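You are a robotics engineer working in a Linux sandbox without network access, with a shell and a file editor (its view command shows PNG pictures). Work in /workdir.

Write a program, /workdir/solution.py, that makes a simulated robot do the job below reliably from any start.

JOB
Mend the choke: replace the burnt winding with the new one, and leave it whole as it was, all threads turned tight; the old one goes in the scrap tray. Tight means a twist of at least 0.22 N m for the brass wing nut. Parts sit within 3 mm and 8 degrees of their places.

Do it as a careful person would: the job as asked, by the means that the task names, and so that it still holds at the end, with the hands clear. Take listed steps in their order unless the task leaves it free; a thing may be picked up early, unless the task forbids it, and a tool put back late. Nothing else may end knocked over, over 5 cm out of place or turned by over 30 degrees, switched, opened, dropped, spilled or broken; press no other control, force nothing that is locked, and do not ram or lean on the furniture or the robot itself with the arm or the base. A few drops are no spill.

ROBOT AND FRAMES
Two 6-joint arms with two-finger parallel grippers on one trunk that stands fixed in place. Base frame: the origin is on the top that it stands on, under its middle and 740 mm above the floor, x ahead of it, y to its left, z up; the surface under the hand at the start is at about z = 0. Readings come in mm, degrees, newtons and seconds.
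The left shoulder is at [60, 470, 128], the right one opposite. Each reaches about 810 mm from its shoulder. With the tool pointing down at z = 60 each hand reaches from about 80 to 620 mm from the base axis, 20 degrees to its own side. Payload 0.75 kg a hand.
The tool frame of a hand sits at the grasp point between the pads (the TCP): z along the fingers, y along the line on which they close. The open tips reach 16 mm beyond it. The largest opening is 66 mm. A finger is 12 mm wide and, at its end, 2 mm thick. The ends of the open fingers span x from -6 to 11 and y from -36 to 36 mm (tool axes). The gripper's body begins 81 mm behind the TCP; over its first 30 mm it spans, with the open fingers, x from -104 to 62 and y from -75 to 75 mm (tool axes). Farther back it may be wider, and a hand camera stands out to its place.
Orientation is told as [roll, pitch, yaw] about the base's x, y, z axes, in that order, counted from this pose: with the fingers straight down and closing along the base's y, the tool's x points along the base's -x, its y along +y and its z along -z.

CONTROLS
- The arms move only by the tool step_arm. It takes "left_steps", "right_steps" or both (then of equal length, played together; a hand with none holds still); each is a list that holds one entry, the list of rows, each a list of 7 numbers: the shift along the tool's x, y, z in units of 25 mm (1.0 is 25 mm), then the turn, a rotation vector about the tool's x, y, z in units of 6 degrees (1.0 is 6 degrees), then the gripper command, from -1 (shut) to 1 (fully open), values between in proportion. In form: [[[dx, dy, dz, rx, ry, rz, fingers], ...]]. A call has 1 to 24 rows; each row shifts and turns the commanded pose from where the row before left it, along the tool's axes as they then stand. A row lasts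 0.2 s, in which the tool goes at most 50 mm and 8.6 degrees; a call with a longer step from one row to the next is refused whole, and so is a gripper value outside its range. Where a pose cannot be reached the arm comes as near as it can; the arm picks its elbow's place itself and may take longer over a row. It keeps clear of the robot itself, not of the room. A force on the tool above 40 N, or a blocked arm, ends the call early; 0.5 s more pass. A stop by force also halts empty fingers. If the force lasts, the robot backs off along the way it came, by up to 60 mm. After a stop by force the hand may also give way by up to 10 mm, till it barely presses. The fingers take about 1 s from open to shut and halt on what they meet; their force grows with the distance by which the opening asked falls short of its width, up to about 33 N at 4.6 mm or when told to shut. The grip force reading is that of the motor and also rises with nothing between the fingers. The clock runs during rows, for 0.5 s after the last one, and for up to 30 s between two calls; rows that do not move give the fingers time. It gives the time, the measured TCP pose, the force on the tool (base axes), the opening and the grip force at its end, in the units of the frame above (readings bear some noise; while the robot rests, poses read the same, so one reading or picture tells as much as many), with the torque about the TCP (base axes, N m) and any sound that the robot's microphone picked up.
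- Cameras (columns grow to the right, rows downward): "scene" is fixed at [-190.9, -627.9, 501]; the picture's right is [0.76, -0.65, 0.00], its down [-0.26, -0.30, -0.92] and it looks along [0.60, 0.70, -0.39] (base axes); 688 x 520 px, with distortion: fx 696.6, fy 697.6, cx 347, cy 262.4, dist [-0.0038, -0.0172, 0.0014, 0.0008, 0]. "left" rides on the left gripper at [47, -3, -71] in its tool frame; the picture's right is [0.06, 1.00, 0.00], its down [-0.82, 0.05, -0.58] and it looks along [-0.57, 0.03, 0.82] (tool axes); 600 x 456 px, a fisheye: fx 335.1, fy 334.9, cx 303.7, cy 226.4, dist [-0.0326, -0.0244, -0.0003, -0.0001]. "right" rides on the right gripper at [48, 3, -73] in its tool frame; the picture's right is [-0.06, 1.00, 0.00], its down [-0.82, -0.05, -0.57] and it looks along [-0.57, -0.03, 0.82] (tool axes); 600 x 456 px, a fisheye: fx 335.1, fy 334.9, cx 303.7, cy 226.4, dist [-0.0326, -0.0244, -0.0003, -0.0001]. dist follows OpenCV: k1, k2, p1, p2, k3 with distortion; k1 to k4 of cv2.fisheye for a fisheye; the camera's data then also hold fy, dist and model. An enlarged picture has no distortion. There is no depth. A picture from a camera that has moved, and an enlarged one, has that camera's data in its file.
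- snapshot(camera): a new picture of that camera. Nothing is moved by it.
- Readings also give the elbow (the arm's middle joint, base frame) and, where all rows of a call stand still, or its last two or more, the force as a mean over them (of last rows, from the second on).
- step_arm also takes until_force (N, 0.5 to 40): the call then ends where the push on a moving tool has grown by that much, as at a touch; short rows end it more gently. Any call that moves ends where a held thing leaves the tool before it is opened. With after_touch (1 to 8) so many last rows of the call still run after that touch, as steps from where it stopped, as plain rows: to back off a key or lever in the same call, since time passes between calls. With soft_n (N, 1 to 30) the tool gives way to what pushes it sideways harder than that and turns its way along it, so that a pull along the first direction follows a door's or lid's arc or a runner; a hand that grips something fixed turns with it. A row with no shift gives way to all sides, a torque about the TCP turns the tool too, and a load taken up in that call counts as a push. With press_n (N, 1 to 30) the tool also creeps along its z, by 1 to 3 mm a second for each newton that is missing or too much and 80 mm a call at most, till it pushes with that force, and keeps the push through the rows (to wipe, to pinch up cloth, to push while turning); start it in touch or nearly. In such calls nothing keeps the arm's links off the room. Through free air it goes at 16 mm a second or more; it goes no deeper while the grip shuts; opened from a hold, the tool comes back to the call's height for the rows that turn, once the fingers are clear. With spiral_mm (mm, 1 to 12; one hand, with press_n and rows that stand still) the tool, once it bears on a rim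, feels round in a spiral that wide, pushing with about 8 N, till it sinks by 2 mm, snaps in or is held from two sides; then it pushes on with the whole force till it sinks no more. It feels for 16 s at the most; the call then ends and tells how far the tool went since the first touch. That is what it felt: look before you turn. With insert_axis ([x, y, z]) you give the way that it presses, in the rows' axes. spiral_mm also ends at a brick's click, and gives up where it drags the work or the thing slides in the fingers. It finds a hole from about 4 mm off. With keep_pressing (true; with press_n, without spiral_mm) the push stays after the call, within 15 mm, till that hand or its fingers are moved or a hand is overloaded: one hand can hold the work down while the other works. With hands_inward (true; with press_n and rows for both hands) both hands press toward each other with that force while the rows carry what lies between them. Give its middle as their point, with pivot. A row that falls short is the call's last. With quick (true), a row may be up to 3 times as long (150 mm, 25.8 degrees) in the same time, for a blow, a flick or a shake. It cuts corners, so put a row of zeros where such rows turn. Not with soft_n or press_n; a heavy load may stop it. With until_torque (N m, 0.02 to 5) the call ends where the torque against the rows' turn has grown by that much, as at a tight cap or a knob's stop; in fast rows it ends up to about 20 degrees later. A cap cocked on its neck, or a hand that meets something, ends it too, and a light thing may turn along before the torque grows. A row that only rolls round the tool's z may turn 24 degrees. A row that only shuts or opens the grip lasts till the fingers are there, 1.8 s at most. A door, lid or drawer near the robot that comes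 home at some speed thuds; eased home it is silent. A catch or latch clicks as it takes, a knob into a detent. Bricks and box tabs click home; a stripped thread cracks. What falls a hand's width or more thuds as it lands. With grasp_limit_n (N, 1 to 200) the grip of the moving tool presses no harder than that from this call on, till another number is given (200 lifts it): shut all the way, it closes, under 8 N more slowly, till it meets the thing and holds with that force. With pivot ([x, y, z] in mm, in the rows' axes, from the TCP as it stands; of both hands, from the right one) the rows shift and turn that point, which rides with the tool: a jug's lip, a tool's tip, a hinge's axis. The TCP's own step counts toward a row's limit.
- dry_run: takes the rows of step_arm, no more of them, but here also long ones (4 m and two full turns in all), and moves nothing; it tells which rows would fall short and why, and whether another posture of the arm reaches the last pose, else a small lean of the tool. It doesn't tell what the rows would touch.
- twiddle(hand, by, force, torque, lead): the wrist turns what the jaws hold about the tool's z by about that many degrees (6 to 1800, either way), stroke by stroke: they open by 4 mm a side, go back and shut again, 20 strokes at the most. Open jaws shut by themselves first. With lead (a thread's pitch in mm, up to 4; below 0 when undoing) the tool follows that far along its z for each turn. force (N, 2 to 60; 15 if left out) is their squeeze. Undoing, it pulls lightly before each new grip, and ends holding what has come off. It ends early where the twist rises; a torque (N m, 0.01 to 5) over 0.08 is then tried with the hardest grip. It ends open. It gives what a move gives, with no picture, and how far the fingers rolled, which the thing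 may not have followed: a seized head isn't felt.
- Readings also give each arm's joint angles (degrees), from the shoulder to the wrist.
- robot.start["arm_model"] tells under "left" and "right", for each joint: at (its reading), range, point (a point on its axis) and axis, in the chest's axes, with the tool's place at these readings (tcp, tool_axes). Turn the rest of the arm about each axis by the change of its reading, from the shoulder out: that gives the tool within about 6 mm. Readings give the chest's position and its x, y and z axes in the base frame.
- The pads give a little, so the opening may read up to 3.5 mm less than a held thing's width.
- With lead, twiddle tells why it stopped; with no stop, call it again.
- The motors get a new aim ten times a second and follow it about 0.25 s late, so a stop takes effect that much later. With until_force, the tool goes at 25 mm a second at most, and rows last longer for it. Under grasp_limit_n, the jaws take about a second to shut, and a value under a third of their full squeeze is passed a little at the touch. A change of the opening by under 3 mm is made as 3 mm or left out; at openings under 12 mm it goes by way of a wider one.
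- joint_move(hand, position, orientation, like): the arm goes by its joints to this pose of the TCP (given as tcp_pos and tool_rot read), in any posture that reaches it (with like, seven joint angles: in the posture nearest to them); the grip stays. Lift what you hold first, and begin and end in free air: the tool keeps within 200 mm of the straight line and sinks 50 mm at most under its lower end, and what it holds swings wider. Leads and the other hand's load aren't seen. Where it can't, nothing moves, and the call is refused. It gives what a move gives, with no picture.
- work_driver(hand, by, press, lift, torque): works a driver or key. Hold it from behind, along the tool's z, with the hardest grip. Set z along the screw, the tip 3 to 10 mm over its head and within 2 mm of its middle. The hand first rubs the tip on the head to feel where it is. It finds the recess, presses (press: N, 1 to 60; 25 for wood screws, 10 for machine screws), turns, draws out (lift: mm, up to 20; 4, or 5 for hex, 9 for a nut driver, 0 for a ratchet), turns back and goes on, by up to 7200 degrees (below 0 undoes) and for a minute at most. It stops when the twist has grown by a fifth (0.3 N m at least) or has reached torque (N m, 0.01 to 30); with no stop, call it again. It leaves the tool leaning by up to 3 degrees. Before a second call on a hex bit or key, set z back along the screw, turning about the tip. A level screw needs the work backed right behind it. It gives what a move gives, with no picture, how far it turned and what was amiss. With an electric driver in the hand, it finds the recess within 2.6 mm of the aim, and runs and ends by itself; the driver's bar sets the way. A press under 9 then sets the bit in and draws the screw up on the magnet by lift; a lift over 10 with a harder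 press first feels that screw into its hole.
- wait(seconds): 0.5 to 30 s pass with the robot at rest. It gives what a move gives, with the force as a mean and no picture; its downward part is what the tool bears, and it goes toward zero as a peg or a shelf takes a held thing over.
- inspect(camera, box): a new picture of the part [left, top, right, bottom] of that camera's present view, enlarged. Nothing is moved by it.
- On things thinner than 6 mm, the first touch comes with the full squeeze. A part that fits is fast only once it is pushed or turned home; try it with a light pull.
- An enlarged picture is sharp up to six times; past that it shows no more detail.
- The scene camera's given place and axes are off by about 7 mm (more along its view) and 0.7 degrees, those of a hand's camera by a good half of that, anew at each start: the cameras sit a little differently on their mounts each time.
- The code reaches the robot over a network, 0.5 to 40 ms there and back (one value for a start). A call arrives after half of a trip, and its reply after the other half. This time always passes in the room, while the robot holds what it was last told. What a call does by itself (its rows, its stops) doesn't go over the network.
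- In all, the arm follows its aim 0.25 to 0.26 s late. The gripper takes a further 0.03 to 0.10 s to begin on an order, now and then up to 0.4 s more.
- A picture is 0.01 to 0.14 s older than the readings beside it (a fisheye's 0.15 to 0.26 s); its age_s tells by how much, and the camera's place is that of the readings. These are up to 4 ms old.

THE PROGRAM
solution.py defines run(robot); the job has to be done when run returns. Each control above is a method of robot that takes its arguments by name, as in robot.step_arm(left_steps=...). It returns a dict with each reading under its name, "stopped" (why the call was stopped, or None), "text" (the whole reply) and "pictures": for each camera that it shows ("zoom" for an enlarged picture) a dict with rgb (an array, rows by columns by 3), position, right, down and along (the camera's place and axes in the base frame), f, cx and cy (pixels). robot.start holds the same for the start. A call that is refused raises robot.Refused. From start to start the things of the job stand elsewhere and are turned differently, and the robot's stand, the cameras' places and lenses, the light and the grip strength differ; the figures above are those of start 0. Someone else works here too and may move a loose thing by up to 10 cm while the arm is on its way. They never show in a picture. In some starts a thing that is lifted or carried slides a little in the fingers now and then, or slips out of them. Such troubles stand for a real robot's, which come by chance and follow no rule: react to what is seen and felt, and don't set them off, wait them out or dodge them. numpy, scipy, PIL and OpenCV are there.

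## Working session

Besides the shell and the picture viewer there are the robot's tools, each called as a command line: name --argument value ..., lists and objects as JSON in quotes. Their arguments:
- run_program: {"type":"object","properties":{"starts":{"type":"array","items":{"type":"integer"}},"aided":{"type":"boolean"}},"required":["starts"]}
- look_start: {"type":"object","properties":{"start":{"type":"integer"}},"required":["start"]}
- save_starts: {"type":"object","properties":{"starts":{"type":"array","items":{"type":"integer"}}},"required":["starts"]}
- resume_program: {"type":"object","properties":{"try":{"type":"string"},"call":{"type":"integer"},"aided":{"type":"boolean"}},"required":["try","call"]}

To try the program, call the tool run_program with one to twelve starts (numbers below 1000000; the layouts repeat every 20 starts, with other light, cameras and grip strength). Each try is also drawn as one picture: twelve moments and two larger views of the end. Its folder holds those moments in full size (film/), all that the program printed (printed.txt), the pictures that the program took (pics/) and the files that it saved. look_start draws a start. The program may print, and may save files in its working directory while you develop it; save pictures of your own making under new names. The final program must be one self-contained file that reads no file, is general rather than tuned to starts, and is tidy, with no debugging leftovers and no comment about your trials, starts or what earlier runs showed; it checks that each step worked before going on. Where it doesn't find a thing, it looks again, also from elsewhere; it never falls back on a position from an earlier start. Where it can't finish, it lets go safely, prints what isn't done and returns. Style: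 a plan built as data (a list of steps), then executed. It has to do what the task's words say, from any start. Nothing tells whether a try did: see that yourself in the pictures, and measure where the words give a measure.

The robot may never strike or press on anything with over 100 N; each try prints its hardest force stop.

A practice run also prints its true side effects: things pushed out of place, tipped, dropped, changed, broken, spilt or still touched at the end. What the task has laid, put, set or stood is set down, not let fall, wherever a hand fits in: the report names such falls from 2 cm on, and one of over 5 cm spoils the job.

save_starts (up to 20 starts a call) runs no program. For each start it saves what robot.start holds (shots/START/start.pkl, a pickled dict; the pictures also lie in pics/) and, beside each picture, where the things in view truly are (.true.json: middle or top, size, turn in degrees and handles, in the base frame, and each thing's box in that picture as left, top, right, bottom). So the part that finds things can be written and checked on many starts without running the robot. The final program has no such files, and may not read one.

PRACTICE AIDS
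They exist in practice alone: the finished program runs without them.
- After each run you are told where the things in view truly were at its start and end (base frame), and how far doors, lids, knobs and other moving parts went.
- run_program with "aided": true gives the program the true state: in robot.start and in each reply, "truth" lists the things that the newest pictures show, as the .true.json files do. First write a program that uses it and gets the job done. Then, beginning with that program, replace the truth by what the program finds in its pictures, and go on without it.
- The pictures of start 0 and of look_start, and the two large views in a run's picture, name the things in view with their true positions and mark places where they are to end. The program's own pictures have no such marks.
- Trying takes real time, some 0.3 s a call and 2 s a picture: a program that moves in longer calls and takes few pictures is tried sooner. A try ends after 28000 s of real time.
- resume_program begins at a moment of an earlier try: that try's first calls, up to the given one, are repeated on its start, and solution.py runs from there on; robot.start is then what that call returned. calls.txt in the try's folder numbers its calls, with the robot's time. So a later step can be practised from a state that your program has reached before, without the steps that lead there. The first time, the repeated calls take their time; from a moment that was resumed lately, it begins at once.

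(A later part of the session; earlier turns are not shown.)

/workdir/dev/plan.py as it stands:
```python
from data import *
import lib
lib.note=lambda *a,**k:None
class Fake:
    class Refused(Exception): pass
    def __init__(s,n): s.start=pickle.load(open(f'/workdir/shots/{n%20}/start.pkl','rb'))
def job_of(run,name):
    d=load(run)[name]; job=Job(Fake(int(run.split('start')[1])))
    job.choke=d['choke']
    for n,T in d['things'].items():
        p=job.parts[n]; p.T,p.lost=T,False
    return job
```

```bash
cd /workdir && sed -n 1,330p src/f_job.py
```

```text
# ---------------------------------------------------------------- knowing where things are

UPRIGHT = [pose(yaw=yaw) for yaw in range(-180, 0, 15)]


class Bench:
    """The two hands and what they know of the table.  The choke anchors all places."""

    def __init__(self, robot):
        self.errors = Errors()
        self.hands = [Hand(robot, name, self.errors) for name in ('left', 'right')]
        self.parts = make_parts()
        self.choke = None

    def things(self, *but):
        things = [(p.shape, p.where()) for p in self.parts.values() if not p.lost and p not in but]
        return things if self.choke is None or CORE in but else things + [(CORE, self.choke)]

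    def seated(self, part):
        """Whether the part is on its leg, its pins or its studs."""
        if part.lost or part.seat is None:
            return False
        miss = inv(self.choke @ part.seat) @ part.where()
        return norm(miss[:2, 3]) < 6 and tilt_of(miss) < 7 and -5 < miss[2, 3] < part.free_z - part.seat[2, 3]

    def blinds(self, hand, *but):
        return [hand.blind()] + [(shape, T, 0.0) for shape, T in self.things(*but)]

    def doubt(self, hand):
        """How the hand's pose depends on the filter's state, and how unsure it is."""
        H = self.errors.sensitivity(hand.index, hand.tool(), hand.chain.forward(hand.q)[1])
        return H, H @ self.errors.P @ H.T + spread(0.5, 0.5, 0.5, 0.2, 0.2, 0.3)

    def correct(self, hand, sight, seen, noise):
        """Takes in that the choke was seen at this pose."""
        T = hand.tool()
        self.errors.update(self.doubt(hand)[0], gap(self.choke @ inv(seen) @ T, T), noise)
        sight.camera = hand.tool() @ hand.mount

    def locate(self, hand, sight, searches=1):
        """Corrects the hand's place by the choke in its pictures; tells whether the choke was seen."""
        T = hand.tool()
        moved = 0 if hand.seen_from is None else norm(gap(T, hand.seen_from) * [1, 1, 1, 2, 2, 2])
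        self.errors.loosen(hand.index, T, 0.3 + min(1.0, moved / 150), 0.06 + min(0.2, moved / 800))
        hand.seen_from = T
        fit = sight.fit(CORE, self.choke, pose(T[:3, 3]), self.doubt(hand)[1], self.blinds(hand, CORE), searches)
        note('  locate', fit.score, fit.amount, fit.offset)
        if fit.score < 0.52 + max(0, 40 - fit.amount) / 100 or fit.amount < 15:
            return False
        noise = np.linalg.inv(fit.information + np.eye(6) * 1e-4) + spread(0.1, 0.1, 0.1, 0.08, 0.08, 0.08)
        self.correct(hand, sight, fit.T, noise)
        return True

    def find_choke(self, hand, sight):
        """Seeks the choke in the whole picture: it may be new to us, or have been moved."""
        first = self.choke is None
        if first:
            aboard = {p: p.seat for p in self.parts.values() if p.seat is not None and p.shape is not NEW_WINDING}
        else:
            aboard = {p: inv(self.choke) @ p.T for p in self.parts.values() if self.seated(p) and not p.hand}
        whole = Shape(CORE.solids + [Solid(apply(T, solid.corners), solid.weight, solid.tone)
                                     for p, T in aboard.items() for solid in p.shape.solids])
        seen = sight.find(whole, UPRIGHT, self.blinds(hand, CORE, *aboard), 10, 3)
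        if seen is None:
            return False
        if seen[:3, 0] @ ([0, -1, 0] if first else self.choke[:3, 0]) < 0:
            seen = seen @ pose(yaw=180)
        miss = None if first else gap(self.choke @ inv(seen) @ hand.tool(), hand.tool())
        if first or miss @ np.linalg.solve(self.doubt(hand)[1] + spread(1, 1, 2, 0.5, 0.5, 0.5), miss) > 25:
            self.choke = flat(seen)
            self.errors.P[:6, :6] += spread(1.5, 1.5, 0, 0, 0, 0.5)
            for part, T in aboard.items():
                part.T, part.lost = self.choke @ T, False
            note('choke at', self.choke[:3, 3], yaw_of(self.choke))
        self.correct(hand, sight, seen, spread(2, 2, 2, 0.6, 0.6, 0.6))
        return self.locate(hand, sight, 2)

    def find_part(self, hand, sight, part):
        """Seeks a lost part on the table and at its seat, and makes sure of it in an enlarged picture."""
        blinds = self.blinds(hand, part)
        lying = sight.find(part.shape, UPRIGHT[:1] if part.shape is BUSH else UPRIGHT, blinds)
        guesses = [] if lying is None else [[lying, lying @ pose(yaw=90)] if part.free_z == LEG_TOP else [lying]]
        if part.T is not None and part.seat is not None and norm(gap(part.T, self.choke @ part.seat)[:2]) < 30:
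            guesses.append([self.choke @ part.seat @ pose([0, 0, (THREAD_Z - NUT_Z) * (part.shape is NUT)], yaw=yaw)
                            for yaw in (range(0, 180, 15) if part.shape is NUT else [0])])
        for poses in guesses:
            close = Sight(sight.views[0], sight.camera)
            hand.zoom(close, apply(poses[0], part.shape.middle), 25 + 2 * part.shape.radius)
            fits = [close.fit(part.shape, T, T, spread(2, 2, 2, 0.7, 0.7, 0.01 if part.shape is BUSH else 5), blinds)
                    for T in poses]
            fit = max(fits, key=lambda f: f.score)
            note('  found', part.name, np.array([f.score for f in fits]), fit.amount, sight=close, job=self, hand=hand, part=part, fit=fit)
            if fit.score > 0.6 and fit.amount > 8:
                part.T, part.lost = fit.T, False
                return

    def measure(self, hand, sight, part):
        T, seated = part.where(), self.seated(part)
        if not part.hand and not seated and (part.aloft() or tilt_of(T) > 4 or tilt_of(hand.tool()) < 174):
            pivot, doubt = pose(apply(T, part.shape.middle)), spread(3, 3, 3, 2, 2, 3)
        elif part.shape is BUSH:
            shift, tilt = (2, 3) if part.hand else (1, 0.6) if seated else (3, 0.6)
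            pivot, doubt = T, spread(shift, shift, 1.2, tilt, tilt, 0.01)
        elif part.hand:
            pivot, doubt = hand.tool() @ pose([0, 0, 10]), spread(1.5, 0.6, 1.5, 1.2, 4, 1.2)
        elif seated and part.shape is NUT:
            T = pose([*(self.choke @ part.seat)[:2, 3], T[2, 3]], yaw=yaw_of(T))
            pivot, doubt = T, spread(0.2, 0.2, 1.2, 0.3, 0.3, 9)
        elif seated:
            pivot, doubt = T, spread(0.8, 0.8, 1.2, 0.7, 0.7, 1)
        else:
            pivot, doubt = T, spread(3, 3, 1.5, 0.6, 0.6, 5)
        blinds = self.blinds(hand, part)
        fit = sight.fit(part.shape, T, pivot, doubt, blinds, 2)
        if fit.score < 0.6:
            wide = sight.fit(part.shape, T, pivot, doubt * 9, blinds, 4)
            fit = wide if wide.score > fit.score + 0.1 else fit
        note('  see', part.name, fit.score, fit.amount, fit.offset, sight=sight, job=self, hand=hand, part=part, fit=fit)
        if fit.score < 0.42 or fit.amount < 8:
            part.lost = not part.hand
            raise Again(f'the {part.name} is not seen at its place')
        part.T = fit.T
        if part.hand:
            part.held = inv(hand.tool()) @ fit.T

    def observe(self, hand, part, close=True, at_choke=False):
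        """Looks at the choke and at a part, and corrects what is known of the hand and the part."""
        if hand.part and not self.holds(hand):
            raise Again(f'the {part.name} has slipped out')
        sight = hand.look()
        if close:
            point = apply(part.where(), part.shape.middle)
            if part.shape.radius > 50:
                point = point - hand.tool()[:3, 0] * (part.shape.radius - 25)
            hand.zoom(sight, point, min(100, 40 + 2 * part.shape.radius))
        if not self.locate(hand, sight) and (at_choke or part.aloft() and not part.hand) and not self.locate(hand, sight, 4):
            raise Again('the choke is not seen at its place')
        self.measure(hand, sight, part)
        return sight

    def holds(self, hand):
        """Whether the fingers are still shut on their part; if not, it is lost."""
        part = hand.part
        width = part.width(inv(part.held))
        if hand.opening < min(width - 6, 0.6 * width):
            self.let_go(part)
            part.lost = True
        return not part.lost

    def let_go(self, part):
        hand = part.hand
        hand.load = 0.0
        hand.relax()
        part.T, part.hand, hand.part = part.where(), None, None
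        hand.fingers(part.opening(inv(part.held)))

    # ---- going about

    def way(self, hand, start, goal, ground, part, held):
        """Postures that carry a part from start to goal, or None.  Between the table and the choke's middle
        it goes square to the choke's side, and rises or sinks beside it."""
        body = np.vstack([hand_points(part.width(inv(held))), apply(held, part.shape.points)])
        stops = [start, goal]
        for order in (1, -1):
            tool = hand.tool(stops[::order][0])
            here, there = [inv(self.choke) @ hand.tool(q) @ held for q in (start, goal)[::order]]
            if norm(here[:2, 3]) < 40 and norm(there[:2, 3]) > 70 and there[2, 3] < 60:
                side = np.sign(there[1, 3])
                high = pose(self.choke[:3, 1] * side * (58 - (side * apply(here, part.shape.points)[:, 1]).min())) @ tool
                low = raised(high, max(ground.lack(apply(high, body), 14) + 11, 35 - part.shape.bottom(here)))
                beside = [hand.solve(T) for T in (high, low)[::order]]
                if all(q is not None and q[2] > 20 for q in beside):
                    stops[1:1] = beside
        legs = [route(hand, a, b, ground, body) for a, b in zip(stops, stops[1:])]
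        return None if None in legs else sum(legs, [])

    def travel(self, hand, tool):
        """Takes the hand, with what it holds, over everything to that pose."""
        for other in self.hands:
            if other is not hand:
                self.rest(other)
        hand.resting = False
        self.fly(hand, tool)

    def fly(self, hand, tool):
        part, goal, ground = hand.part, hand.posture(tool), Ground(self.things(hand.part))
        if part:
            way = self.way(hand, hand.q, goal, ground, part, part.held)
        else:
            way = route(hand, hand.q, goal, ground, hand_points(hand.opening), 55)
        if way is None:
            raise Again(f'the {hand.name} hand finds no way')
        hand.drive(way, 18 if part else 28)

    def rest(self, hand):
        if not hand.resting:
            self.fly(hand, pose([260, 330 * hand.side, 240], DOWN))
            hand.resting = True

    def lookout(self, hand, point, swing, back, z):
        """The pose, or the nearest one within easy reach, from which the hand looks at a point from so
        far back; with no swing it looks away from its shoulder."""
        shoulder = hand.chain.points[1][:2]
        out = point[:2] - shoulder
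        yaw = math.degrees(math.atan2(out[1], out[0])) + swing * hand.side
        out = out - back * turn([0, 0, yaw])[:2, 0]
        return pose([*(shoulder + out * np.clip(norm(out), 230, 500) / norm(out)), z], turn([0, 0, yaw]) @ DOWN)

    def scan(self, hand, tool, seek=True):
        """Looks from this pose for the choke and for what is lost; tells whether the choke was seen."""
        if hand.solve(tool) is None:
            return False
        self.travel(hand, tool)
        if not hand.part:
            hand.fingers(OPEN)
        sight = hand.look()
        seen = self.choke is not None and self.locate(hand, sight, 3) or self.find_choke(hand, sight)
        for part in self.parts.values():
            if part.lost and seek:
                self.find_part(hand, sight, part)
        return seen

    def sweep(self, near, seek):
        """Scans the table, beginning near this point; yields after each look whether it showed the choke."""
        points = sorted(table_grid((220, 330, 440, 550), (-330, -165, 0, 165, 330)), key=lambda p: norm(p - near))
        for point, swing in zip([near] * 3 + points, cycle((0, 50, -40))):
            hands = [h for h in self.hands if h.part] or self.hands
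            hand = min(hands, key=lambda h: norm(h.chain.points[1] - point))
            yield self.scan(hand, self.lookout(hand, point, swing, 20, 225), seek)

    def look_round(self):
        """Makes sure of the choke's place, then finds whatever is lost."""
        if not any(self.sweep(HUB[:3, 3] if self.choke is None else self.choke[:3, 3], False)):
            raise Failed('the choke is not to be seen')
        for part in self.parts.values():
            if part.lost and all(part.lost for _ in self.sweep((self.choke if part.T is None else part.T)[:3, 3], True)):
                raise Failed(f'the {part.name} is not to be seen')


# ---------------------------------------------------------------- the job

TIGHT = 0.5         # N m as the wrist reads it: the 0.22 asked for, the joint's friction and a margin
PLAY = 22.0         # so far the fingers slide round a tight nut's hub till they meet its wings


class Job(Bench):
    def over(self, part, T, height=14):
        """The part's pose just clear above T."""
        return raised(T, max(8, part.free_z + 5 - part.shape.bottom(T)) if part.aloft(T) else height)

    def hover(self, part, T, grip):
        """The tool's pose with its tips just above the part."""
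        tool = T @ grip
        up = upward(tool[:3, 1])
        return pose(up * (((apply(T, part.shape.points) - apply(tool, TIPS)) @ up).max() + 11)) @ tool

    def postures(self, hand, grip, part, T, ground, height=14):
        """The hand's postures at the part, above it and with it lifted; None if it lacks reach or room."""
        if not ground.admits(T @ grip, part.opening(grip), 8):
            return None
        found = []
        for tool in (T @ grip, self.hover(part, T, grip), self.over(part, T, height) @ grip):
            found.append(hand.solve(tool))
            if found[-1] is None or ground.lack(hand.chain.forearm(found[-1]), 40) > -8:
                return None
        return np.array(found)

    def takes(self, part, T, grips, ground):
        """The ways to take the part at T, as (hand, grip, postures), the easiest first."""
        def awkward(hand, grip, Q):
            return (norm(apply(grip, TIPS) - apply(part.grips[0], TIPS)) - tilt_of(T @ grip) + abs(Q[:, 5]).max() / 8
                    + 1.5 * max(0, 50 - Q[:, 2].min()) - 20 * ground.admits(T @ grip, part.opening(grip), 16))
        found = [(hand, grip, self.postures(hand, grip, part, T, ground)) for hand, grip in product(self.hands, grips)]
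        return sorted((take for take in found if take[2] is not None), key=lambda take: awkward(*take))

    def choose(self, part, takes, T, ground):
        """Of these takes, the hand and grip that best bring the part to T, or None."""
        options, on_table = [], part.shape.bottom(T) < 1
        for hand, grip, there in takes:
            here = self.postures(hand, grip, part, T, ground, 48)
            if here is None or on_table and (here[0, 2] < 48 or not ground.admits(T @ grip, part.opening(grip), 22)):
                continue
            if self.way(hand, there[-1], here[-1], ground, part, inv(grip)) is not None:
                Q = np.vstack([there, here])
                options.append((abs(Q[0, 5] - Q[-1, 5]) + abs(Q[:, 5]).max() + 4 * max(0, 45 - Q[:, 2].min()), hand, grip))
        return min(options, key=lambda o: o[0])[1:] if options else None

    def spots(self, part, ground, hands):
        """Free places on the table for a part within the reach of these hands, the nearest first."""
        places, near, found = table_grid(np.arange(190, 521, 15), np.arange(-330, 331, 15)), part.where(), []
        reach = np.max([norm((places - hand.chain.points[1])[:, :2], axis=1) for hand in hands], 0)
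        in_line = (abs(apply(inv(self.choke), places)[:, 1]) < 70) & (part.shape.radius > 30)
        for yaw in (0, 180, 90, -90):
            R = turn([0, 0, yaw_of(near) + yaw])
            P = places[:, None] + part.shape.points[::3] @ R.T
            free = (ground.height(P, 44).max(1) == 0) & (P[..., 0].min(1) > 150) & (reach < 545)
            between_arms = (abs(P[..., 1]).min(1) < 70) & (places[:, 0] < 300) & (len(hands) == 1)
            cost = norm(places - near[:3, 3], axis=1) + abs(yaw) / 3 + 3 * np.maximum(0, reach - 490)
            cost += 200 * between_arms + 60 * in_line
            found += [(c, pose(p, R)) for c, p in zip(cost[free], places[free])]
        return [T for _, T in sorted(found, key=lambda f: f[0])]

    def plan_move(self, part, goals):
        """A hand, a grip and where to take the part: to the first goal that can be reached, or else to a
        free place on the table from which it can go on."""
        ground = Ground(self.things(part))
        takes = [(part.hand, inv(part.held), part.hand.q[None])] if part.hand else self.takes(part, part.T, part.grips, ground)
        for T in goals:
            choice = self.choose(part, takes, T, ground)
            if choice:
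                return (*choice, T)
        ends = [take[:2] for T in goals for take in self.takes(part, T, part.grips, ground)]
        if not part.hand:
            takes += self.takes(part, part.T, part.odd_grips(ground), ground)
        for hand in dict.fromkeys(take[0] for take in takes):
            onward = [end for end in ends if end[0] is hand] or ends or [(hand, grip) for grip in part.grips]
            spots = self.spots(part, ground, {hand, onward[0][0]})
            spots = list(islice((T for T in spots if any(self.postures(*end, part, T, ground) is not None for end in onward)), 80))
            for take, spot in product((take for take in takes if take[0] is hand), spots):
                for T in part.landings(spot, take[1]):
                    if self.choose(part, [take], T, ground):
                        return (*take[:2], T)
        raise Again(f'no hand can take the {part.name} to its place')

    def grasp(self, hand, part, tool, tolerance):
        if not hand.settle(tool, tolerance, tries=5) and not hand.settle(tool, 0.9, tries=10):
            raise Again(f'the {hand.name} hand does not come to rest at the {part.name}')
        hand.fingers(0)
        note('  shut', hand.opening)
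```

```bash
cd /workdir && sed -n 330,640p src/f_job.py
```

```text
    def pick(self, part, hand, grip):
        hand.fingers(part.opening(grip))
        self.travel(hand, self.hover(part, part.T, grip))
        for _ in range(3):
            self.observe(hand, part)
            miss = gap(hand.tool(), self.hover(part, part.T, grip))
            if norm(miss[:2]) < 2 and abs(miss[5]) < 3:
                break
            hand.settle(self.hover(part, part.T, grip), 1.0)
        hand.settle(part.T @ grip, 1.0)
        self.observe(hand, part)
        self.grasp(hand, part, part.T @ grip, 0.5)
        if not -5.5 < hand.opening - part.width(grip) < 2:
            hand.fingers(part.opening(grip))
            raise Again(f'the fingers missed the {part.name}')
        hand.part, part.hand, part.held = part, hand, inv(hand.tool()) @ part.T

    def lift(self, part):
        """Lifts a part straight up till it is seen to be free."""
        hand, start = part.hand, part.where()
        hand.load = part.kg
        for _ in range(3):
            goal, grip = self.over(part, start), inv(part.held)
            hand.drive([hand.posture(goal @ grip)], 6, False)
            hand.settle(goal @ grip, 1.5, 6, False, 3)
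            self.observe(hand, part)
            if not part.aloft(start) or part.shape.bottom(part.T) > part.free_z - 0.5:
                return
            if part.T[2, 3] < start[2, 3] + 2:
                break
        self.lower(part, start, start[2, 3])
        self.release(part)
        raise Again(f'the {part.name} does not come free')

    def line_up(self, part, over):
        hand = part.hand
        for _ in range(6):
            self.observe(hand, part, at_choke=True)
            miss = gap(part.where(), over)
            note('  line up', miss)
            swing = 0 if part.shape in (NUT, BUSH) else math.radians(abs(miss[5])) * part.shape.radius
            if norm(miss[:2]) + swing < 0.5 and norm(miss[3:5]) < 1.2:
                break
            hand.settle(over @ inv(part.held), 0.35)

    def lower(self, part, T, z):
        """Lowers the part over T till its underside is at z or it bears on something; tells what is left."""
        hand, beyond, left = part.hand, 1.0, math.inf
        for _ in range(3):
            hand.drive([hand.posture(raised(T, z - beyond - T[2, 3]) @ inv(part.held))], 5, False)
            before, left = left, part.where()[2, 3] - z
            note('  lowered', z, gap(part.where(), T))
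            if left < 0.5 or left > before - 0.5:
                break
            beyond += min(left + 0.5, 2.5)
        return left

    def fit_in(self, part, T):
        hand, over = part.hand, self.over(part, T)
        stages = [part.free_z - 7, T[2, 3]] if part.free_z - T[2, 3] > 10 else [T[2, 3]]
        self.travel(hand, over @ inv(part.held))
        for _ in range(4):
            self.line_up(part, over)
            if all(self.lower(part, T, z) < 3.2 for z in stages):
                return self.release(part)
            hand.settle(over @ inv(part.held), 1.0, 6, False, 3)
        raise Again(f'the {part.name} does not go in')

    def set_down(self, part, T):
        hand, tray = part.hand, self.parts['tray']
        self.travel(hand, self.over(part, T, 48) @ inv(part.held))
        sight = self.observe(hand, part)
        if part.shape.bottom(T) > 1:
            in_tray = inv(tray.T) @ T
            self.measure(hand, sight, tray)
            T = raised(flat(tray.T @ in_tray), T[2, 3])
        hand.drive([hand.posture(raised(T, 9) @ inv(part.held))], 10)
        if self.lower(part, T, T[2, 3] - 1) > 6:
            raise Again(f'something is in the way of the {part.name}')
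        self.release(part, tilt_of(T) > 5)

    def release(self, part, tipping=False):
        hand = part.hand
        self.let_go(part)
        hand.drive([hand.posture(self.hover(part, part.T, inv(part.held)))], 10)
        if tipping:
            part.lost = True
            raise Again(f'the {part.name} has been turned over')
        self.observe(hand, part)

    def bring(self, part, goals, there):
        """Moves a part till it is there."""
        for _ in range(4):
            if not part.hand and there():
                return
            hand, grip, T = self.plan_move(part, goals)
            note('move', part.name, hand.name, T[:3, 3], yaw_of(T), 'slant', tilt_of(T), 'lean', 180 - tilt_of(part.where() @ grip), 180 - tilt_of(T @ grip))
            if not part.hand:
                self.pick(part, hand, grip)
                self.lift(part)
            (self.fit_in if part.aloft(T) else self.set_down)(part, T)
        raise Again(f'the {part.name} does not get to its place')

    # ---- the wing nuts

    def nut_hand(self, nut):
        """Brings the hand that reaches it best over a nut."""
        options = [(hand, grip, hand.solve(self.hover(nut, nut.T, grip))) for hand in self.hands for grip in nut.grips]
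        options = [option for option in options if option[2] is not None]
        if not options:
            raise Failed(f'no hand reaches the {nut.name}')
        hand, grip, _ = max(options, key=lambda o: o[2][2] - abs(o[2][5]) / 100)
        hand.fingers(ROUND_NUT)
        self.travel(hand, self.hover(nut, nut.T, grip))
        self.observe(hand, nut)
        return hand

    def straddle(self, hand, nut, way, grips):
        """Shuts the fingers on the nut; tells how far the wrist can then turn that way."""
        hand.fingers(ROUND_NUT)
        options = [(hand.solve(nut.T @ grip), grip) for grip in grips]
        options = [(q, grip) for q, grip in options if q is not None and abs(q[5]) < 162]
        if not options:
            raise Again(f'the {hand.name} hand cannot reach the {nut.name}')
        q, grip = max(options, key=lambda o: o[0][5] * hand.side * way)
        if abs(q[5] - hand.q[5]) > 12:
            hand.roll((hand.q[5] - q[5]) * hand.side, ROUND_NUT)
            self.observe(hand, nut, False)
        stud = (self.choke @ nut.seat)[:2, 3]
        self.grasp(hand, nut, pose([*stud, nut.T[2, 3]], yaw=yaw_of(nut.T)) @ grip, 0.8)
        if not (10 < hand.opening < 14 if grips is HUB_GRIPS else hand.opening > 27.5):
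            raise Again(f'the fingers missed the {nut.name}')
        return min(180.0, 168 + hand.q[5] * hand.side * way)

    def stroke(self, hand, nut, by, play=0.0, **options):
        """Turns the nut by the wrist; tells whether the twist stopped it."""
        before, opening = hand.q[5], hand.opening
        stopped = hand.roll(by, 0, **options)
        turned = (before - hand.q[5]) * hand.side - play
        nut.T = nut.T @ pose([0, 0, -turned / 360], yaw=-turned)
        nut.undone -= turned / 360
        note('  stroke', by, turned, hand.q[5], hand.opening, hand.torque, nut.T[2, 3])
        if hand.opening < opening - 6:
            raise Again(f'the fingers slid off the {nut.name}')
        return stopped

    def leave(self, hand, nut):
        hand.relax()
        hand.fingers(ROUND_NUT)
        hand.drive([hand.posture(raised(hand.tool(), 26))], 10)
        self.observe(hand, nut)

    # ---- the steps

    def survey(self):
        """Learns how the cameras sit and how the arms truly stand, and finds the things."""
        for hand in self.hands:
            for tool in (None, pose([260, 330 * hand.side, 240], DOWN), pose([220, 200 * hand.side, 240], DOWN)):
                if tool is not None:
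                    self.travel(hand, tool)
                if hand.find_mount():
                    break
            else:
                raise Failed(f'the {hand.name} camera does not show its fingers')
        if self.choke is None and not any(self.find_choke(hand, hand.look()) for hand in self.hands):
            if not any(self.sweep(HUB[:3, 3], False)):
                raise Failed('the choke is not to be seen')
        for hand in self.hands[::-1]:
            seen = 0
            for swing, back, z in ((55, 110, 220), (0, 110, 205), (30, 70, 195), (45, 140, 235), (15, 90, 235)):
                if seen < 3:
                    seen += self.scan(hand, self.lookout(hand, self.choke[:3, 3], swing, back, z), seen > 0)
            if seen < 2:
                raise Again(f'the {hand.name} hand does not see the choke')
        if any(part.lost for part in self.parts.values()):
            self.look_round()

    def undo(self, nut):
        """Turns a nut off its stud; ends holding it."""
        if nut.hand or not self.seated(nut):
            return
        hand = self.nut_hand(nut)
        if nut.undone < 0.3:
            self.stroke(hand, nut, -self.straddle(hand, nut, -1, HUB_GRIPS), -PLAY)
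        for _ in range(30):
            self.stroke(hand, nut, -self.straddle(hand, nut, -1, WING_GRIPS))
            if nut.undone > THREAD_Z - NUT_Z + 0.5:
                before, nut.undone = hand.tool(), nut.undone - 0.9
                hand.drive([hand.posture(raised(before, 6))], 5, False)
                note('  pull', hand.tool()[2, 3] - before[2, 3])
                if hand.tool()[2, 3] > before[2, 3] + 2.2:
                    nut.T[2, 3] = min(nut.T[2, 3], THREAD_Z)
                    hand.part, nut.hand, nut.held = nut, hand, inv(before) @ nut.T
                    return self.lift(nut)
                hand.relax()
        raise Failed(f'the {nut.name} does not come off')

    def park(self, part):
        if part.shape is NUT:
            self.undo(part)
        self.bring(part, [], lambda: apply(part.T, part.shape.points)[:, 2].max() < (30 if part.free_z > LEG_TOP else 55))

    def scrap(self, part):
        tray = self.parts['tray']
        self.bring(part, [flat(tray.T) @ pose([0, 0, 4], yaw=yaw) for yaw in (0, 180, 90, -90)],
                   lambda: (abs(apply(inv(tray.T) @ part.T, part.shape.middle)) < [62, 37, 35]).all())

    def seat(self, part):
        def in_place():
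            miss = inv(seat) @ part.T
            return norm(miss[:2, 3]) < 2.5 and abs(miss[2, 3] + 1) < 3.8 and tilt_of(miss) < 4
        seat = raised(self.choke @ part.seat, (THREAD_Z - NUT_Z) * (part.shape is NUT))
        self.bring(part, [seat @ pose(yaw=yaw) for yaw in ((0, 180, 90, -90) if part.shape in (NUT, BUSH) else (0, 180))], in_place)

    def run_down(self, nut):
        """Turns a nut down till it is just short of its bush, so that the bar stays level."""
        hand = self.nut_hand(nut)
        for _ in range(24):
            if nut.T[2, 3] < NUT_Z + 2.6:
                return self.leave(hand, nut)
            self.stroke(hand, nut, self.straddle(hand, nut, 1, WING_GRIPS), until_torque=0.15)
        raise Failed(f'the {nut.name} does not run down its thread')

    def twist_up(self, hand, nut, torque):
        """Turns a nut down till the twist rises, then on in small steps till the wrist reads that torque."""
        for _ in range(14):
            room = self.straddle(hand, nut, 1, HUB_GRIPS)
            end = hand.q[5] - room * hand.side
            if self.stroke(hand, nut, room - 20, pace=8, until_torque=0.2):
                nut.T = nut.T @ pose(yaw=PLAY)
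                while (hand.q[5] - end) * hand.side > 0:
                    self.stroke(hand, nut, np.clip((torque + 0.15 - hand.torque[2]) / 0.1, 1.5, 4))
                    if hand.torque[2] > torque:
                        return
        raise Failed(f'the {nut.name} does not get tight')

    def snug(self, nut):
        """Turns a nut down till the bar bears on both nuts, then eases it, so that the other can level the bar."""
        hand = self.nut_hand(nut)
        self.twist_up(hand, nut, 0.2)
        self.stroke(hand, nut, -min(150, self.straddle(hand, nut, -1, HUB_GRIPS)), -PLAY / 2)
        self.leave(hand, nut)

    def tighten(self, nut):
        hand = self.nut_hand(nut)
        self.twist_up(hand, nut, TIGHT)
        self.leave(hand, nut)
        if nut.T[2, 3] > NUT_Z + 3:
            raise Again(f'the {nut.name} is not down on its bush')

    def clear(self):
        """Sets down whatever a hand still holds, and takes both hands away."""
        for hand in self.hands:
            if hand.part:
                self.park(hand.part)
        for hand in sorted(self.hands, key=lambda h: h.resting):
            hand.fingers(max(hand.opening, 50))
            self.rest(hand)

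    def recover(self):
        """Frees the hands from whatever was broken off, and looks round."""
        for hand in self.hands:
            part = hand.part
            if part and self.holds(hand) and self.seated(part):
                self.lower(part, part.where(), part.seat[2, 3])
                self.let_go(part)
            if not hand.part and hand.grip == -1:
                hand.fingers(50)
        self.look_round()

    def carry_out(self, step, *names):
        for attempt in range(8):
            try:
                if attempt and step != 'survey':
                    self.recover()
                return getattr(self, step)(*[self.parts[name] for name in names])
            except (Again, self.hands[0].robot.Refused) as trouble:
                last = trouble
                note('AGAIN', trouble)
        raise Failed(last)


PLAN = [('survey',),
        ('undo', 'left nut'), ('park', 'left nut'), ('park', 'left bush'),
        ('undo', 'right nut'), ('park', 'right nut'), ('park', 'right bush'),
        ('park', 'bar'), ('park', 'yoke'), ('scrap', 'burnt winding'),
        ('seat', 'new winding'), ('seat', 'yoke'), ('seat', 'bar'),
        ('seat', 'left bush'), ('seat', 'left nut'), ('run_down', 'left nut'),
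        ('seat', 'right bush'), ('seat', 'right nut'), ('run_down', 'right nut'), ('snug', 'right nut'),
        ('tighten', 'left nut'), ('tighten', 'right nut'), ('tighten', 'left nut'),
        ('clear',)]


def run(robot):
    job = Job(robot)
    for k, step in enumerate(PLAN):
        try:
            job.carry_out(*step)
        except Failed as why:
            print(f'Stopped: {why}.  Not done:', ', '.join(' '.join(left) for left in PLAN[k:]))
            try:
                job.carry_out('clear')
            except Failed as why:
                print(f'The hands are not clear: {why}.')
            return
    print('The choke is mended.')
```

```bash
cd /workdir && cat dev/drops.py dev/hooks.py build.sh dev/t8.py dev/data.py
```

```text
# ======== drop harness
TN={'left nut':'brass','right nut':'brass','left bush':'white','right bush':'white','bar':'clamp','yoke':'laminated','new winding':'winding','burnt winding':'burnt','tray':'scrap'}
LOOKS=[]; ST=dict(skip=0,drop=False,n=0,oracle=True)
def truth_of(job,part):
    core=[t for t in TRUTH[0] or [] if t['name']=='choke core']
    if core: CORE_T[0]=pose(np.array(core[0]['centre'])*[1,1,0],yaw=-90+((core[0]['yaw']+180)%180-90))
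    M=job.choke@inv(CORE_T[0])
    others=[apply(p.T,p.shape.middle) for p in job.parts.values() if p is not part and p.T is not None and TN[p.name]==TN[part.name]]
    if part.shape is NEW_WINDING: others+=[apply(job.choke,np.array([x,0,49.])) for x in (-52,52)]
    ts=[(apply(M,np.array(t['centre'])),t) for t in TRUTH[0] or [] if t['name'].startswith(TN[part.name]) and 'centre' in t]
    ts=[(c,t) for c,t in ts if all(norm(c-o)>12 for o in others)]
    return ts[0] if ts else None
def upright(part,T):
    if part.shape is not NUT and T[2,2]<0: T=T@pose(part.shape.middle)@pose(R=turn([180,0,0]))@pose(-part.shape.middle)
    return T
def oracle(job,hand,sight,part,c,t):
    blinds=job.blinds(hand,part); sh=part.shape
    if sight.tones_at(sight.unexplained(blinds[:1]),c[None])[0]==HIDDEN: return None
    close=Sight(sight.views[0],sight.camera); hand.zoom(close,c,25+2*sh.radius)
    rm=Rummage(sight if sh.radius>30 else Sight(close.views[1],sight.camera),sh,None,blinds); rng=rm.rng; n=20000
    az=rng.uniform(0,6.283,n); R=turn(np.c_[np.cos(az),np.sin(az),0*az]*(t['tilt']+rng.normal(size=(n,1))))@turn(rng.uniform(0,360,(n,1))*[0,0,1])
    p=c+rng.normal(size=(n,3))*1.0; s=rm.by_edges(R,p,0); fits=[]; used=[]
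    for i in np.argsort(-s)[:400]:
        if len(used)<6 and all(abs(R[i].T@R[k]).diagonal().min()<0.97 for k in used):
            used.append(i); fits.append(close.fit(sh,pose(p[i],R[i])@pose(-sh.middle),pose(c),spread(1.5,1.5,1.5,4,4,4),blinds,2))
    fit=max(fits,key=lambda f:f.score)
    note('  oracle',part.name,np.array([f.score for f in fits]),fit.amount,sight=close,job=job,hand=hand,part=part,fit=fit)
    return upright(part,fit.T) if fit.score>0.55 and fit.amount>8 else None
_find=Job.find_part
def find_part(job,hand,sight,part):
    if part.T is None: return _find(job,hand,sight,part)
    tr=truth_of(job,part); last=part.T
    rec=dict(n=ST['n'],part=part.name,last=last,camera=sight.camera,choke=job.choke,tool=hand.tool(),opening=hand.opening,things={p.name:p.where() for p in job.parts.values() if not p.lost},
        pics=[sight.views[0].raw],tr=tr,T=None,found=None)
    LOOKS.append(rec); log('  look',len(LOOKS)-1,part.name,tr and (tr[0].round(),tr[1]['yaw'],tr[1]['tilt']))
    if not ST['oracle']:
        _find(job,hand,sight,part); rec['found']=None if part.lost else part.T
        if not part.lost: log('  FOUND',part.name,'err',tr and (apply(part.T,part.shape.middle)-tr[0]).round(1),'tilt %.0f'%tilt_of(part.T),tr and tr[1]['tilt'])
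        return
    if tr: rec['T']=oracle(job,hand,sight,part,*tr)
    ST['skip']-=1
    good=[r['T'] for r in LOOKS if r['n']==ST['n'] and r['T'] is not None]
    if ST['skip']<=0 and good: part.T,part.lost=good[-1],False; ST['n']+=1
Job.find_part=find_part
class Dropped(Exception): pass
RNG=[None]
def drop(job,part,T):
    hand=part.hand; rng=RNG[0]; over=raised(job.over(part,T),6)
    for _ in range(20):
        a=rng.choice([-90,90])+(rng.uniform(-90,90) if part.shape.radius<30 else rng.normal()*3); u=rng.uniform(2,55)
        D=pose(job.choke[:3,:3]@turn([0,0,a])@[u,0,0])@over@pose(yaw=rng.normal())
        q=hand.solve(D@inv(part.held))
        if q is not None and q[2]>20: break
    job.travel(hand,D@inv(part.held)); hand.settle(D@inv(part.held),1.5)
    log('DROP',part.name,(inv(job.choke)@part.where())[:3,3].round())
    job.let_go(part); hand.send([[0]*6+[hand.grip]]*5); part.lost=True; ST['skip']=3
    raise Dropped
_fit_in=Job.fit_in
Job.fit_in=lambda job,part,T: drop(job,part,T) if ST['drop'] else _fit_in(job,part,T)
def dropper(job,part):
    seat=job.choke@part.seat
    ST['drop']=True
    try:
        if part.lost: job.recover()
        job.bring(part,[seat@pose(yaw=y) for y in ((0,180,90,-90) if part.shape in (NUT,BUSH) else (0,180))],lambda:False)
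    except Dropped:
        job.recover()
    finally: ST['drop']=False
Job.dropper=dropper
DPLAN=[('survey',),('undo','left nut'),('dropper','left nut'),('park','left nut'),('dropper','left bush'),('dropper','left bush'),('park','left bush'),
  ('undo','right nut'),('park','right nut'),('park','right bush')]+[('dropper','bar')]*4+[('park','bar')]+[('dropper','yoke')]*4+[('park','yoke'),('scrap','burnt winding')]+[('dropper','new winding')]*3+[('seat','new winding'),('clear',)]
def _run(robot):
    job=Job(robot); RNG[0]=np.random.default_rng(int(abs(robot.start['left_tcp_pos'][0])*100)); bad=set()
    for step in DPLAN:
        if step[1:] and step[1] in bad: continue
        try: job.carry_out(*step)
        except Failed as why:
            log('FAILED',step,why); print('failed',step,why)
            if not step[1:]: break
            bad.add(step[1]); p=job.parts[step[1]]; ST['n']+=1
            if p.hand: job.let_go(p)
            if p.lost: p.lost=False; p.T=pose([900,0,0])
        pickle.dump(LOOKS,open('looks.pkl','wb'))

# ======== dev hooks
import time, pickle
np.set_printoptions(precision=2, suppress=True, linewidth=200)
LOG = open('log.txt', 'w')
def log(*a):
    print(*a, file=LOG, flush=True)
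def overlay(sight, items, blinds=(), name=None):
    ims = []
    for v in sight.views:
        im = v.image.clip(0,255).astype(np.uint8).copy()
        for k, (sh, T) in enumerate(items):
            P, H, W = sight.pieces(v, sh, T, list(blinds)+[(s,t,0) for s,t in items if t is not T])
            for a, b in zip(sight.pixels(v, apply(T, P-H*.4)), sight.pixels(v, apply(T, P+H*.4))):
                cv2.line(im, tuple((a*16).astype(int)), tuple((b*16).astype(int)), [(0,255,0),(0,255,255),(255,0,255)][min(k,2)], 1, cv2.LINE_AA, 4)
        ims.append(cv2.copyMakeBorder(im, 0, 600-im.shape[0], 0, 0, 0))
    im = np.hstack(ims)
    if name: cv2.imwrite(name, im[...,::-1])
    return im
_drive = Hand.drive
def drive(self, goals, speed=25.0, free=True):
    q0 = self.q
    r = None
    try: _drive(self, goals, speed, free)
    except Again as e: r = e
    g = lambda a,b: gap(self.chain.forward(a)[0], self.chain.forward(b)[0])
    log('   drive', self.name[0], 't=%.0f'%self.reply['t'], 'mv', g(goals[-1],q0)[:3].round(1), 'miss', g(self.q,goals[-1]), 'dq', self.q-goals[-1], 'bias', self.bias, 'band', self.band, 'F', self.reply[self.name+'_force'], r or '')
    if r: raise r
Hand.drive = drive
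CNT=[0]; CORE_T=[None]
def fmt(a):
    return '%.2f'%a if isinstance(a,(float,np.floating)) else a
def note(*a, sight=None, job=None, hand=None, part=None, fit=None):
    a=[fmt(v) for v in a]
    if sight is not None:
        CNT[0]+=1; name='o%03d.jpg'%CNT[0]; a.append(name)
        tn={'left nut':'brass','right nut':'brass','left bush':'white','right bush':'white','bar':'clamp','yoke':'laminated','new winding':'winding','burnt winding':'burnt','tray':'scrap'}[part.name]
        c=apply(fit.T,part.shape.middle); core=[t for t in TRUTH[0] or [] if t['name']=='choke core']
        tr=[t for t in TRUTH[0] or [] if t['name'].startswith(tn) and 'centre' in t]
        if core: CORE_T[0]=pose(np.array(core[0]['centre'])*[1,1,0],yaw=-90+((core[0]['yaw']+180)%180-90))
        if tr and CORE_T[0] is not None:
            c=apply(CORE_T[0]@inv(job.choke),c); t=min(tr,key=lambda t:norm(t['centre']-c)); a+=['err',(c-t['centre']).round(1),'ttilt',t['tilt']]
        overlay(sight,[(CORE,job.choke),(part.shape,fit.T)],job.blinds(hand,part,CORE),name)
        a+=['at',fit.T[:3,3].round(1),'yaw %.1f tilt %.1f'%(yaw_of(fit.T),tilt_of(fit.T))]
        if part.hand and part.grips: a+=['held',gap(inv(hand.tool())@fit.T,min((inv(g) for g in part.grips),key=lambda g:norm(gap(inv(hand.tool())@fit.T,g)[3:])))]
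        DATA.append(dict(name=name,part=part.name,T=fit.T,camera=sight.camera,choke=job.choke,tool=hand.tool(),opening=hand.opening,held=bool(part.hand),hand=hand.name,
            things={p.name:p.where() for p in job.parts.values() if not p.lost},truth=TRUTH[0],call=ROBOT[0].n,pics=[v.raw for v in sight.views]))
    log(*a)
DATA=[]; CALLS=[]; TRUTH=[None]; ROBOT=[None]
_vinit=View.__init__
def vinit(self,picture):
    _vinit(self,picture); self.raw={k:(cv2.imencode('.jpg',v,[cv2.IMWRITE_JPEG_QUALITY,97,cv2.IMWRITE_JPEG_SAMPLING_FACTOR,cv2.IMWRITE_JPEG_SAMPLING_FACTOR_444])[1] if k=='rgb' else v) for k,v in picture.items()}
View.__init__=vinit
class Counter:
    def __init__(s,robot): s.r=robot; s.start=robot.start; s.n=0; s.t=0; ROBOT[0]=s; s.Refused=robot.Refused
    def __getattr__(s,k):
        f=getattr(s.r,k)
        def g(**kw):
            s.n+=1; r=f(**kw); CALLS.append((k,kw,{a:b for a,b in r.items() if a not in('pictures','text')})); s.t=r.get('t',0) or s.t
            if r.get('truth'): TRUTH[0]=r['truth']
            if r.get('stopped') or 'sound' in r['text'].lower() or 'heard' in r['text'].lower(): log('  !!',s.n,k,r['stopped'],'|',' '.join(l for l in r['text'].split('\n') if not l.startswith(('left_','right_','chest')))[:400])
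            return r
        return g

_carry=Job.carry_out
def carry(self,*a):
    log('STEP',*a,'call',ROBOT[0].n,'t',ROBOT[0].t); return _carry(self,*a)
Job.carry_out=carry
_run=run
def run(robot):
    import traceback
    try: _run(Counter(robot))
    except Exception:
        log(traceback.format_exc()); print(traceback.format_exc()[-300:])
    log('END call',ROBOT[0].n,'t',ROBOT[0].t)
    pickle.dump(DATA,open('data.pkl','wb')); pickle.dump(CALLS,open('calls.pkl','wb'))
#!/bin/bash
# ./build.sh -> final solution.py (notes stripped); ./build.sh dev [tail...] -> with logging hooks
cd /workdir; cat src/*.py > lib.py
if [ -n "$1" ]; then shift; cat lib.py dev/hooks.py "$@" > solution.py; else grep -v '^ *note(' lib.py > solution.py; fi
python3 -m py_compile solution.py
from plan import *
import time
def wide(d):
    s=sight_of(d); return Sight(s.views[0],s.camera)
def diff(shape,A,B):
    return norm(apply(A,shape.middle)-apply(B,shape.middle)), np.degrees(np.arccos(abs(A[:3,:3].T@B[:3,:3]).diagonal().min().clip(0,1)))
if __name__=='__main__':
  D=load(sys.argv[1]); P=make_parts()
  for name in sys.argv[2:]:
    d=D[name]; s=wide(d)
    for pn in ('bar','yoke','new winding'):
        if pn not in d['things']: continue
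        T=d['things'][pn]; sh=P[pn].shape; bl=blinds_of(d,pn)
        vis=(s.tones_at(s.unexplained(bl[:1]),apply(T,sh.points))!=HIDDEN).mean()
        if vis<0.5: continue
        g=Ground([(a,b) for a,b,_ in bl[1:]],5); t=time.time()
        F=s.rummage(sh,pose([30,30,50],yaw=0)@T,g,bl)
        e=np.array([diff(sh,f,T) for f in F]); k=np.argmin(e[:,0]+e[:,1])
        print(name,pn,T[:3,3].round(),'vis %.2f'%vis,'rank',k,e[k].round(1),'%.1fs'%(time.time()-t))
import os; os.environ['OMP_NUM_THREADS']='1'
import sys; sys.path.insert(0,'/workdir')
import pickle, numpy as np, cv2
from lib import *
np.set_printoptions(precision=2, suppress=True, linewidth=200)
def load(run):
    return {d['name'][:-4]:d for d in pickle.load(open(f'/workdir/runs/{run}/data.pkl','rb'))}
def sight_of(d):
    if 'sight' not in d:
        vs=[View({**p,'rgb':cv2.imdecode(p['rgb'],1)}) for p in d['pics']]
        s=Sight(vs[0],d['camera']); s.views=vs; d['sight']=s
    return d['sight']
def blinds_of(d,*but):
    P=make_parts()
    b=[(gripper_shape(round(d['opening'])),d['tool'],1.2)]+[(P[n].shape,T,0) for n,T in d['things'].items() if n not in but]
    return b if 'core' in but or d['choke'] is None else b+[(CORE,d['choke'],0)]
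def overlay(sight, items, blinds=(), k=1, views=None):
    ims = []
    for v in views or sight.views:
        im = cv2.resize(v.image.clip(0,255).astype(np.uint8),None,fx=k,fy=k,interpolation=cv2.INTER_CUBIC)
        for i, (sh, T) in enumerate(items):
            P, H, W = sight.pieces(v, sh, T, list(blinds)+[(s,t,0) for s,t in items if t is not T])
            for a, b in zip(sight.pixels(v, apply(T, P-H*.3)), sight.pixels(v, apply(T, P+H*.3))):
                cv2.line(im, tuple((((a+.5)*k-.5)*16).astype(int)), tuple((((b+.5)*k-.5)*16).astype(int)), [(0,255,0),(0,255,255),(255,0,255)][min(i,2)], 1, cv2.LINE_AA, 4)
        ims.append(cv2.copyMakeBorder(im, 0, int(600*k)-im.shape[0], 0, 0, 0))
    return np.hstack(ims)
def save(ims,cols=2,name='/tmp/m.png'):
    h=max(i.shape[0] for i in ims); w=max(i.shape[1] for i in ims)
    ims=[cv2.copyMakeBorder(i,0,h-i.shape[0],0,w-i.shape[1],0) for i in ims]
    while len(ims)%cols: ims.append(ims[0]*0)
    cv2.imwrite(name,np.vstack([np.hstack(ims[i:i+cols]) for i in range(0,len(ims),cols)])[...,::-1])
def scan(recs, make, x0, steps, doubt, but=None, T=None, rounds=3):
    """coordinate search on shape parameters"""
    def f(x):
        sh=make(*x); tot=0
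        for d in recs:
            s=sight_of(d); t=d['T'] if T is None else T(d)
            fit=s.refine(s.views,sh,t,t,doubt,blinds_of(d,but or d['part']),widths=(2,1.2)); tot+=fit.score
        return tot/len(recs)
    x=np.array(x0,float); best=f(x); st=np.array(steps,float)
    for r in range(rounds):
        for i in range(len(x)):
            if not st[i]: continue
            for sg in (1,-1):
                imp=False
                while True:
                    y=x.copy(); y[i]+=sg*st[i]; v=f(y)
                    if v>best+1e-5: x,best,imp=y,v,True
                    else: break
                if imp: break
        st/=2
    return x,best
```

```bash
cd /workdir && ./build.sh dev dev/drops.py && echo ok
```

```text
ok
```

run_program --starts '[53,60]' --aided true

```text
start 53: the program ran to its end; ended at 1109 s after 731 calls; force stops 0; side effects: ch bush on the floor; picture: runs/021_start53/film.png
truly, at the start (base frame, mm): winding middle [370.0, 122.0, 49.0], turned -90.0 degrees; winding middle [537.0, 67.0, 23.0], turned 11.0 degrees; winding middle [370.0, 18.0, 49.0], turned -90.0 degrees; laminated iron yoke middle [370.0, 70.0, 85.0], turned -90.0 degrees; clamp bar middle [370.0, 70.0, 101.0], turned -90.0 degrees; white insulating bush middle [370.0, 156.0, 109.0], turned -90.0 degrees; white insulating bush middle [370.0, -16.0, 109.0], turned -90.0 degrees; brass wing nut middle [370.0, 156.0, 124.0], turned -90.0 degrees; brass wing nut middle [370.0, -16.0, 124.0], turned -90.0 degrees; burnt winding middle [370.0, 70.0, 49.0], turned -90.0 degrees; scrap tray top [430.0, -200.0, 4.0], turned -90.0 degrees; choke core middle [370.0, 70.0, 64.0], turned -90.0 degrees; scrap tray middle [430.0, -200.0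, 16.0], turned -90.0 degrees
truly, at the end (base frame, mm): winding middle [370.0, 122.0, 49.0], turned -90.0 degrees; winding middle [386.0, 70.0, 96.0], turned -90.0 degrees; winding middle [370.0, 18.0, 49.0], turned -90.0 degrees; laminated iron yoke middle [216.0, 67.0, 11.0], turned -94.0 degrees; clamp bar middle [334.0, 71.0, 9.0], turned -90.0 degrees; white insulating bush middle [242.0, -87.0, 5.0], turned -117.0 degrees; brass wing nut middle [368.0, 199.0, 10.0], turned -91.0 degrees; brass wing nut middle [301.0, -102.0, 10.0], turned -93.0 degrees; burnt winding middle [370.0, 70.0, 49.0], turned -90.0 degrees; scrap tray top [430.0, -200.0, 4.0], turned -90.0 degrees; scrap tray middle [430.0, -200.0, 16.0], turned -90.0 degrees; choke core middle [370.0, 70.0, 64.0], turned -90.0 degrees
failed ('dropper', 'left bush') the left bush is not to be seen
failed ('dropper', 'bar') the fingers missed the bar
failed ('dropper', 'yoke') no hand can take the yoke to its place
failed ('scrap', 'burnt winding') no hand can take the burnt winding to its place
failed ('dropper', 'new winding') the new winding is not to be seen

start 60: the program ran to its end; ended at 1049 s after 641 calls; force stops 0; side effects: none; picture: runs/021_start60/film.png
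truly, at the start (base frame, mm): winding middle [320.0, 72.0, 49.0], turned -90.0 degrees; winding middle [477.0, 78.0, 23.0], turned -111.0 degrees; winding middle [320.0, -32.0, 49.0], turned -90.0 degrees; laminated iron yoke middle [320.0, 20.0, 85.0], turned -90.0 degrees; clamp bar middle [320.0, 20.0, 101.0], turned -90.0 degrees; white insulating bush middle [320.0, 106.0, 109.0], turned -90.0 degrees; white insulating bush middle [320.0, -66.0, 109.0], turned -90.0 degrees; brass wing nut middle [320.0, 106.0, 124.0], turned -90.0 degrees; brass wing nut middle [320.0, -66.0, 124.0], turned -90.0 degrees; burnt winding middle [320.0, 20.0, 49.0], turned -90.0 degrees; scrap tray top [380.0, -250.0, 4.0], turned -90.0 degrees; choke core middle [320.0, 20.0, 64.0], turned -90.0 degrees; scrap tray middle [380.0, -250.0, 16.0], turned -90.0 degrees
truly, at the end (base frame, mm): 
failed ('dropper', 'bar') no hand can take the bar to its place
failed ('dropper', 'yoke') no hand can take the yoke to its place
failed ('dropper', 'new winding') the new winding is not to be seen
```

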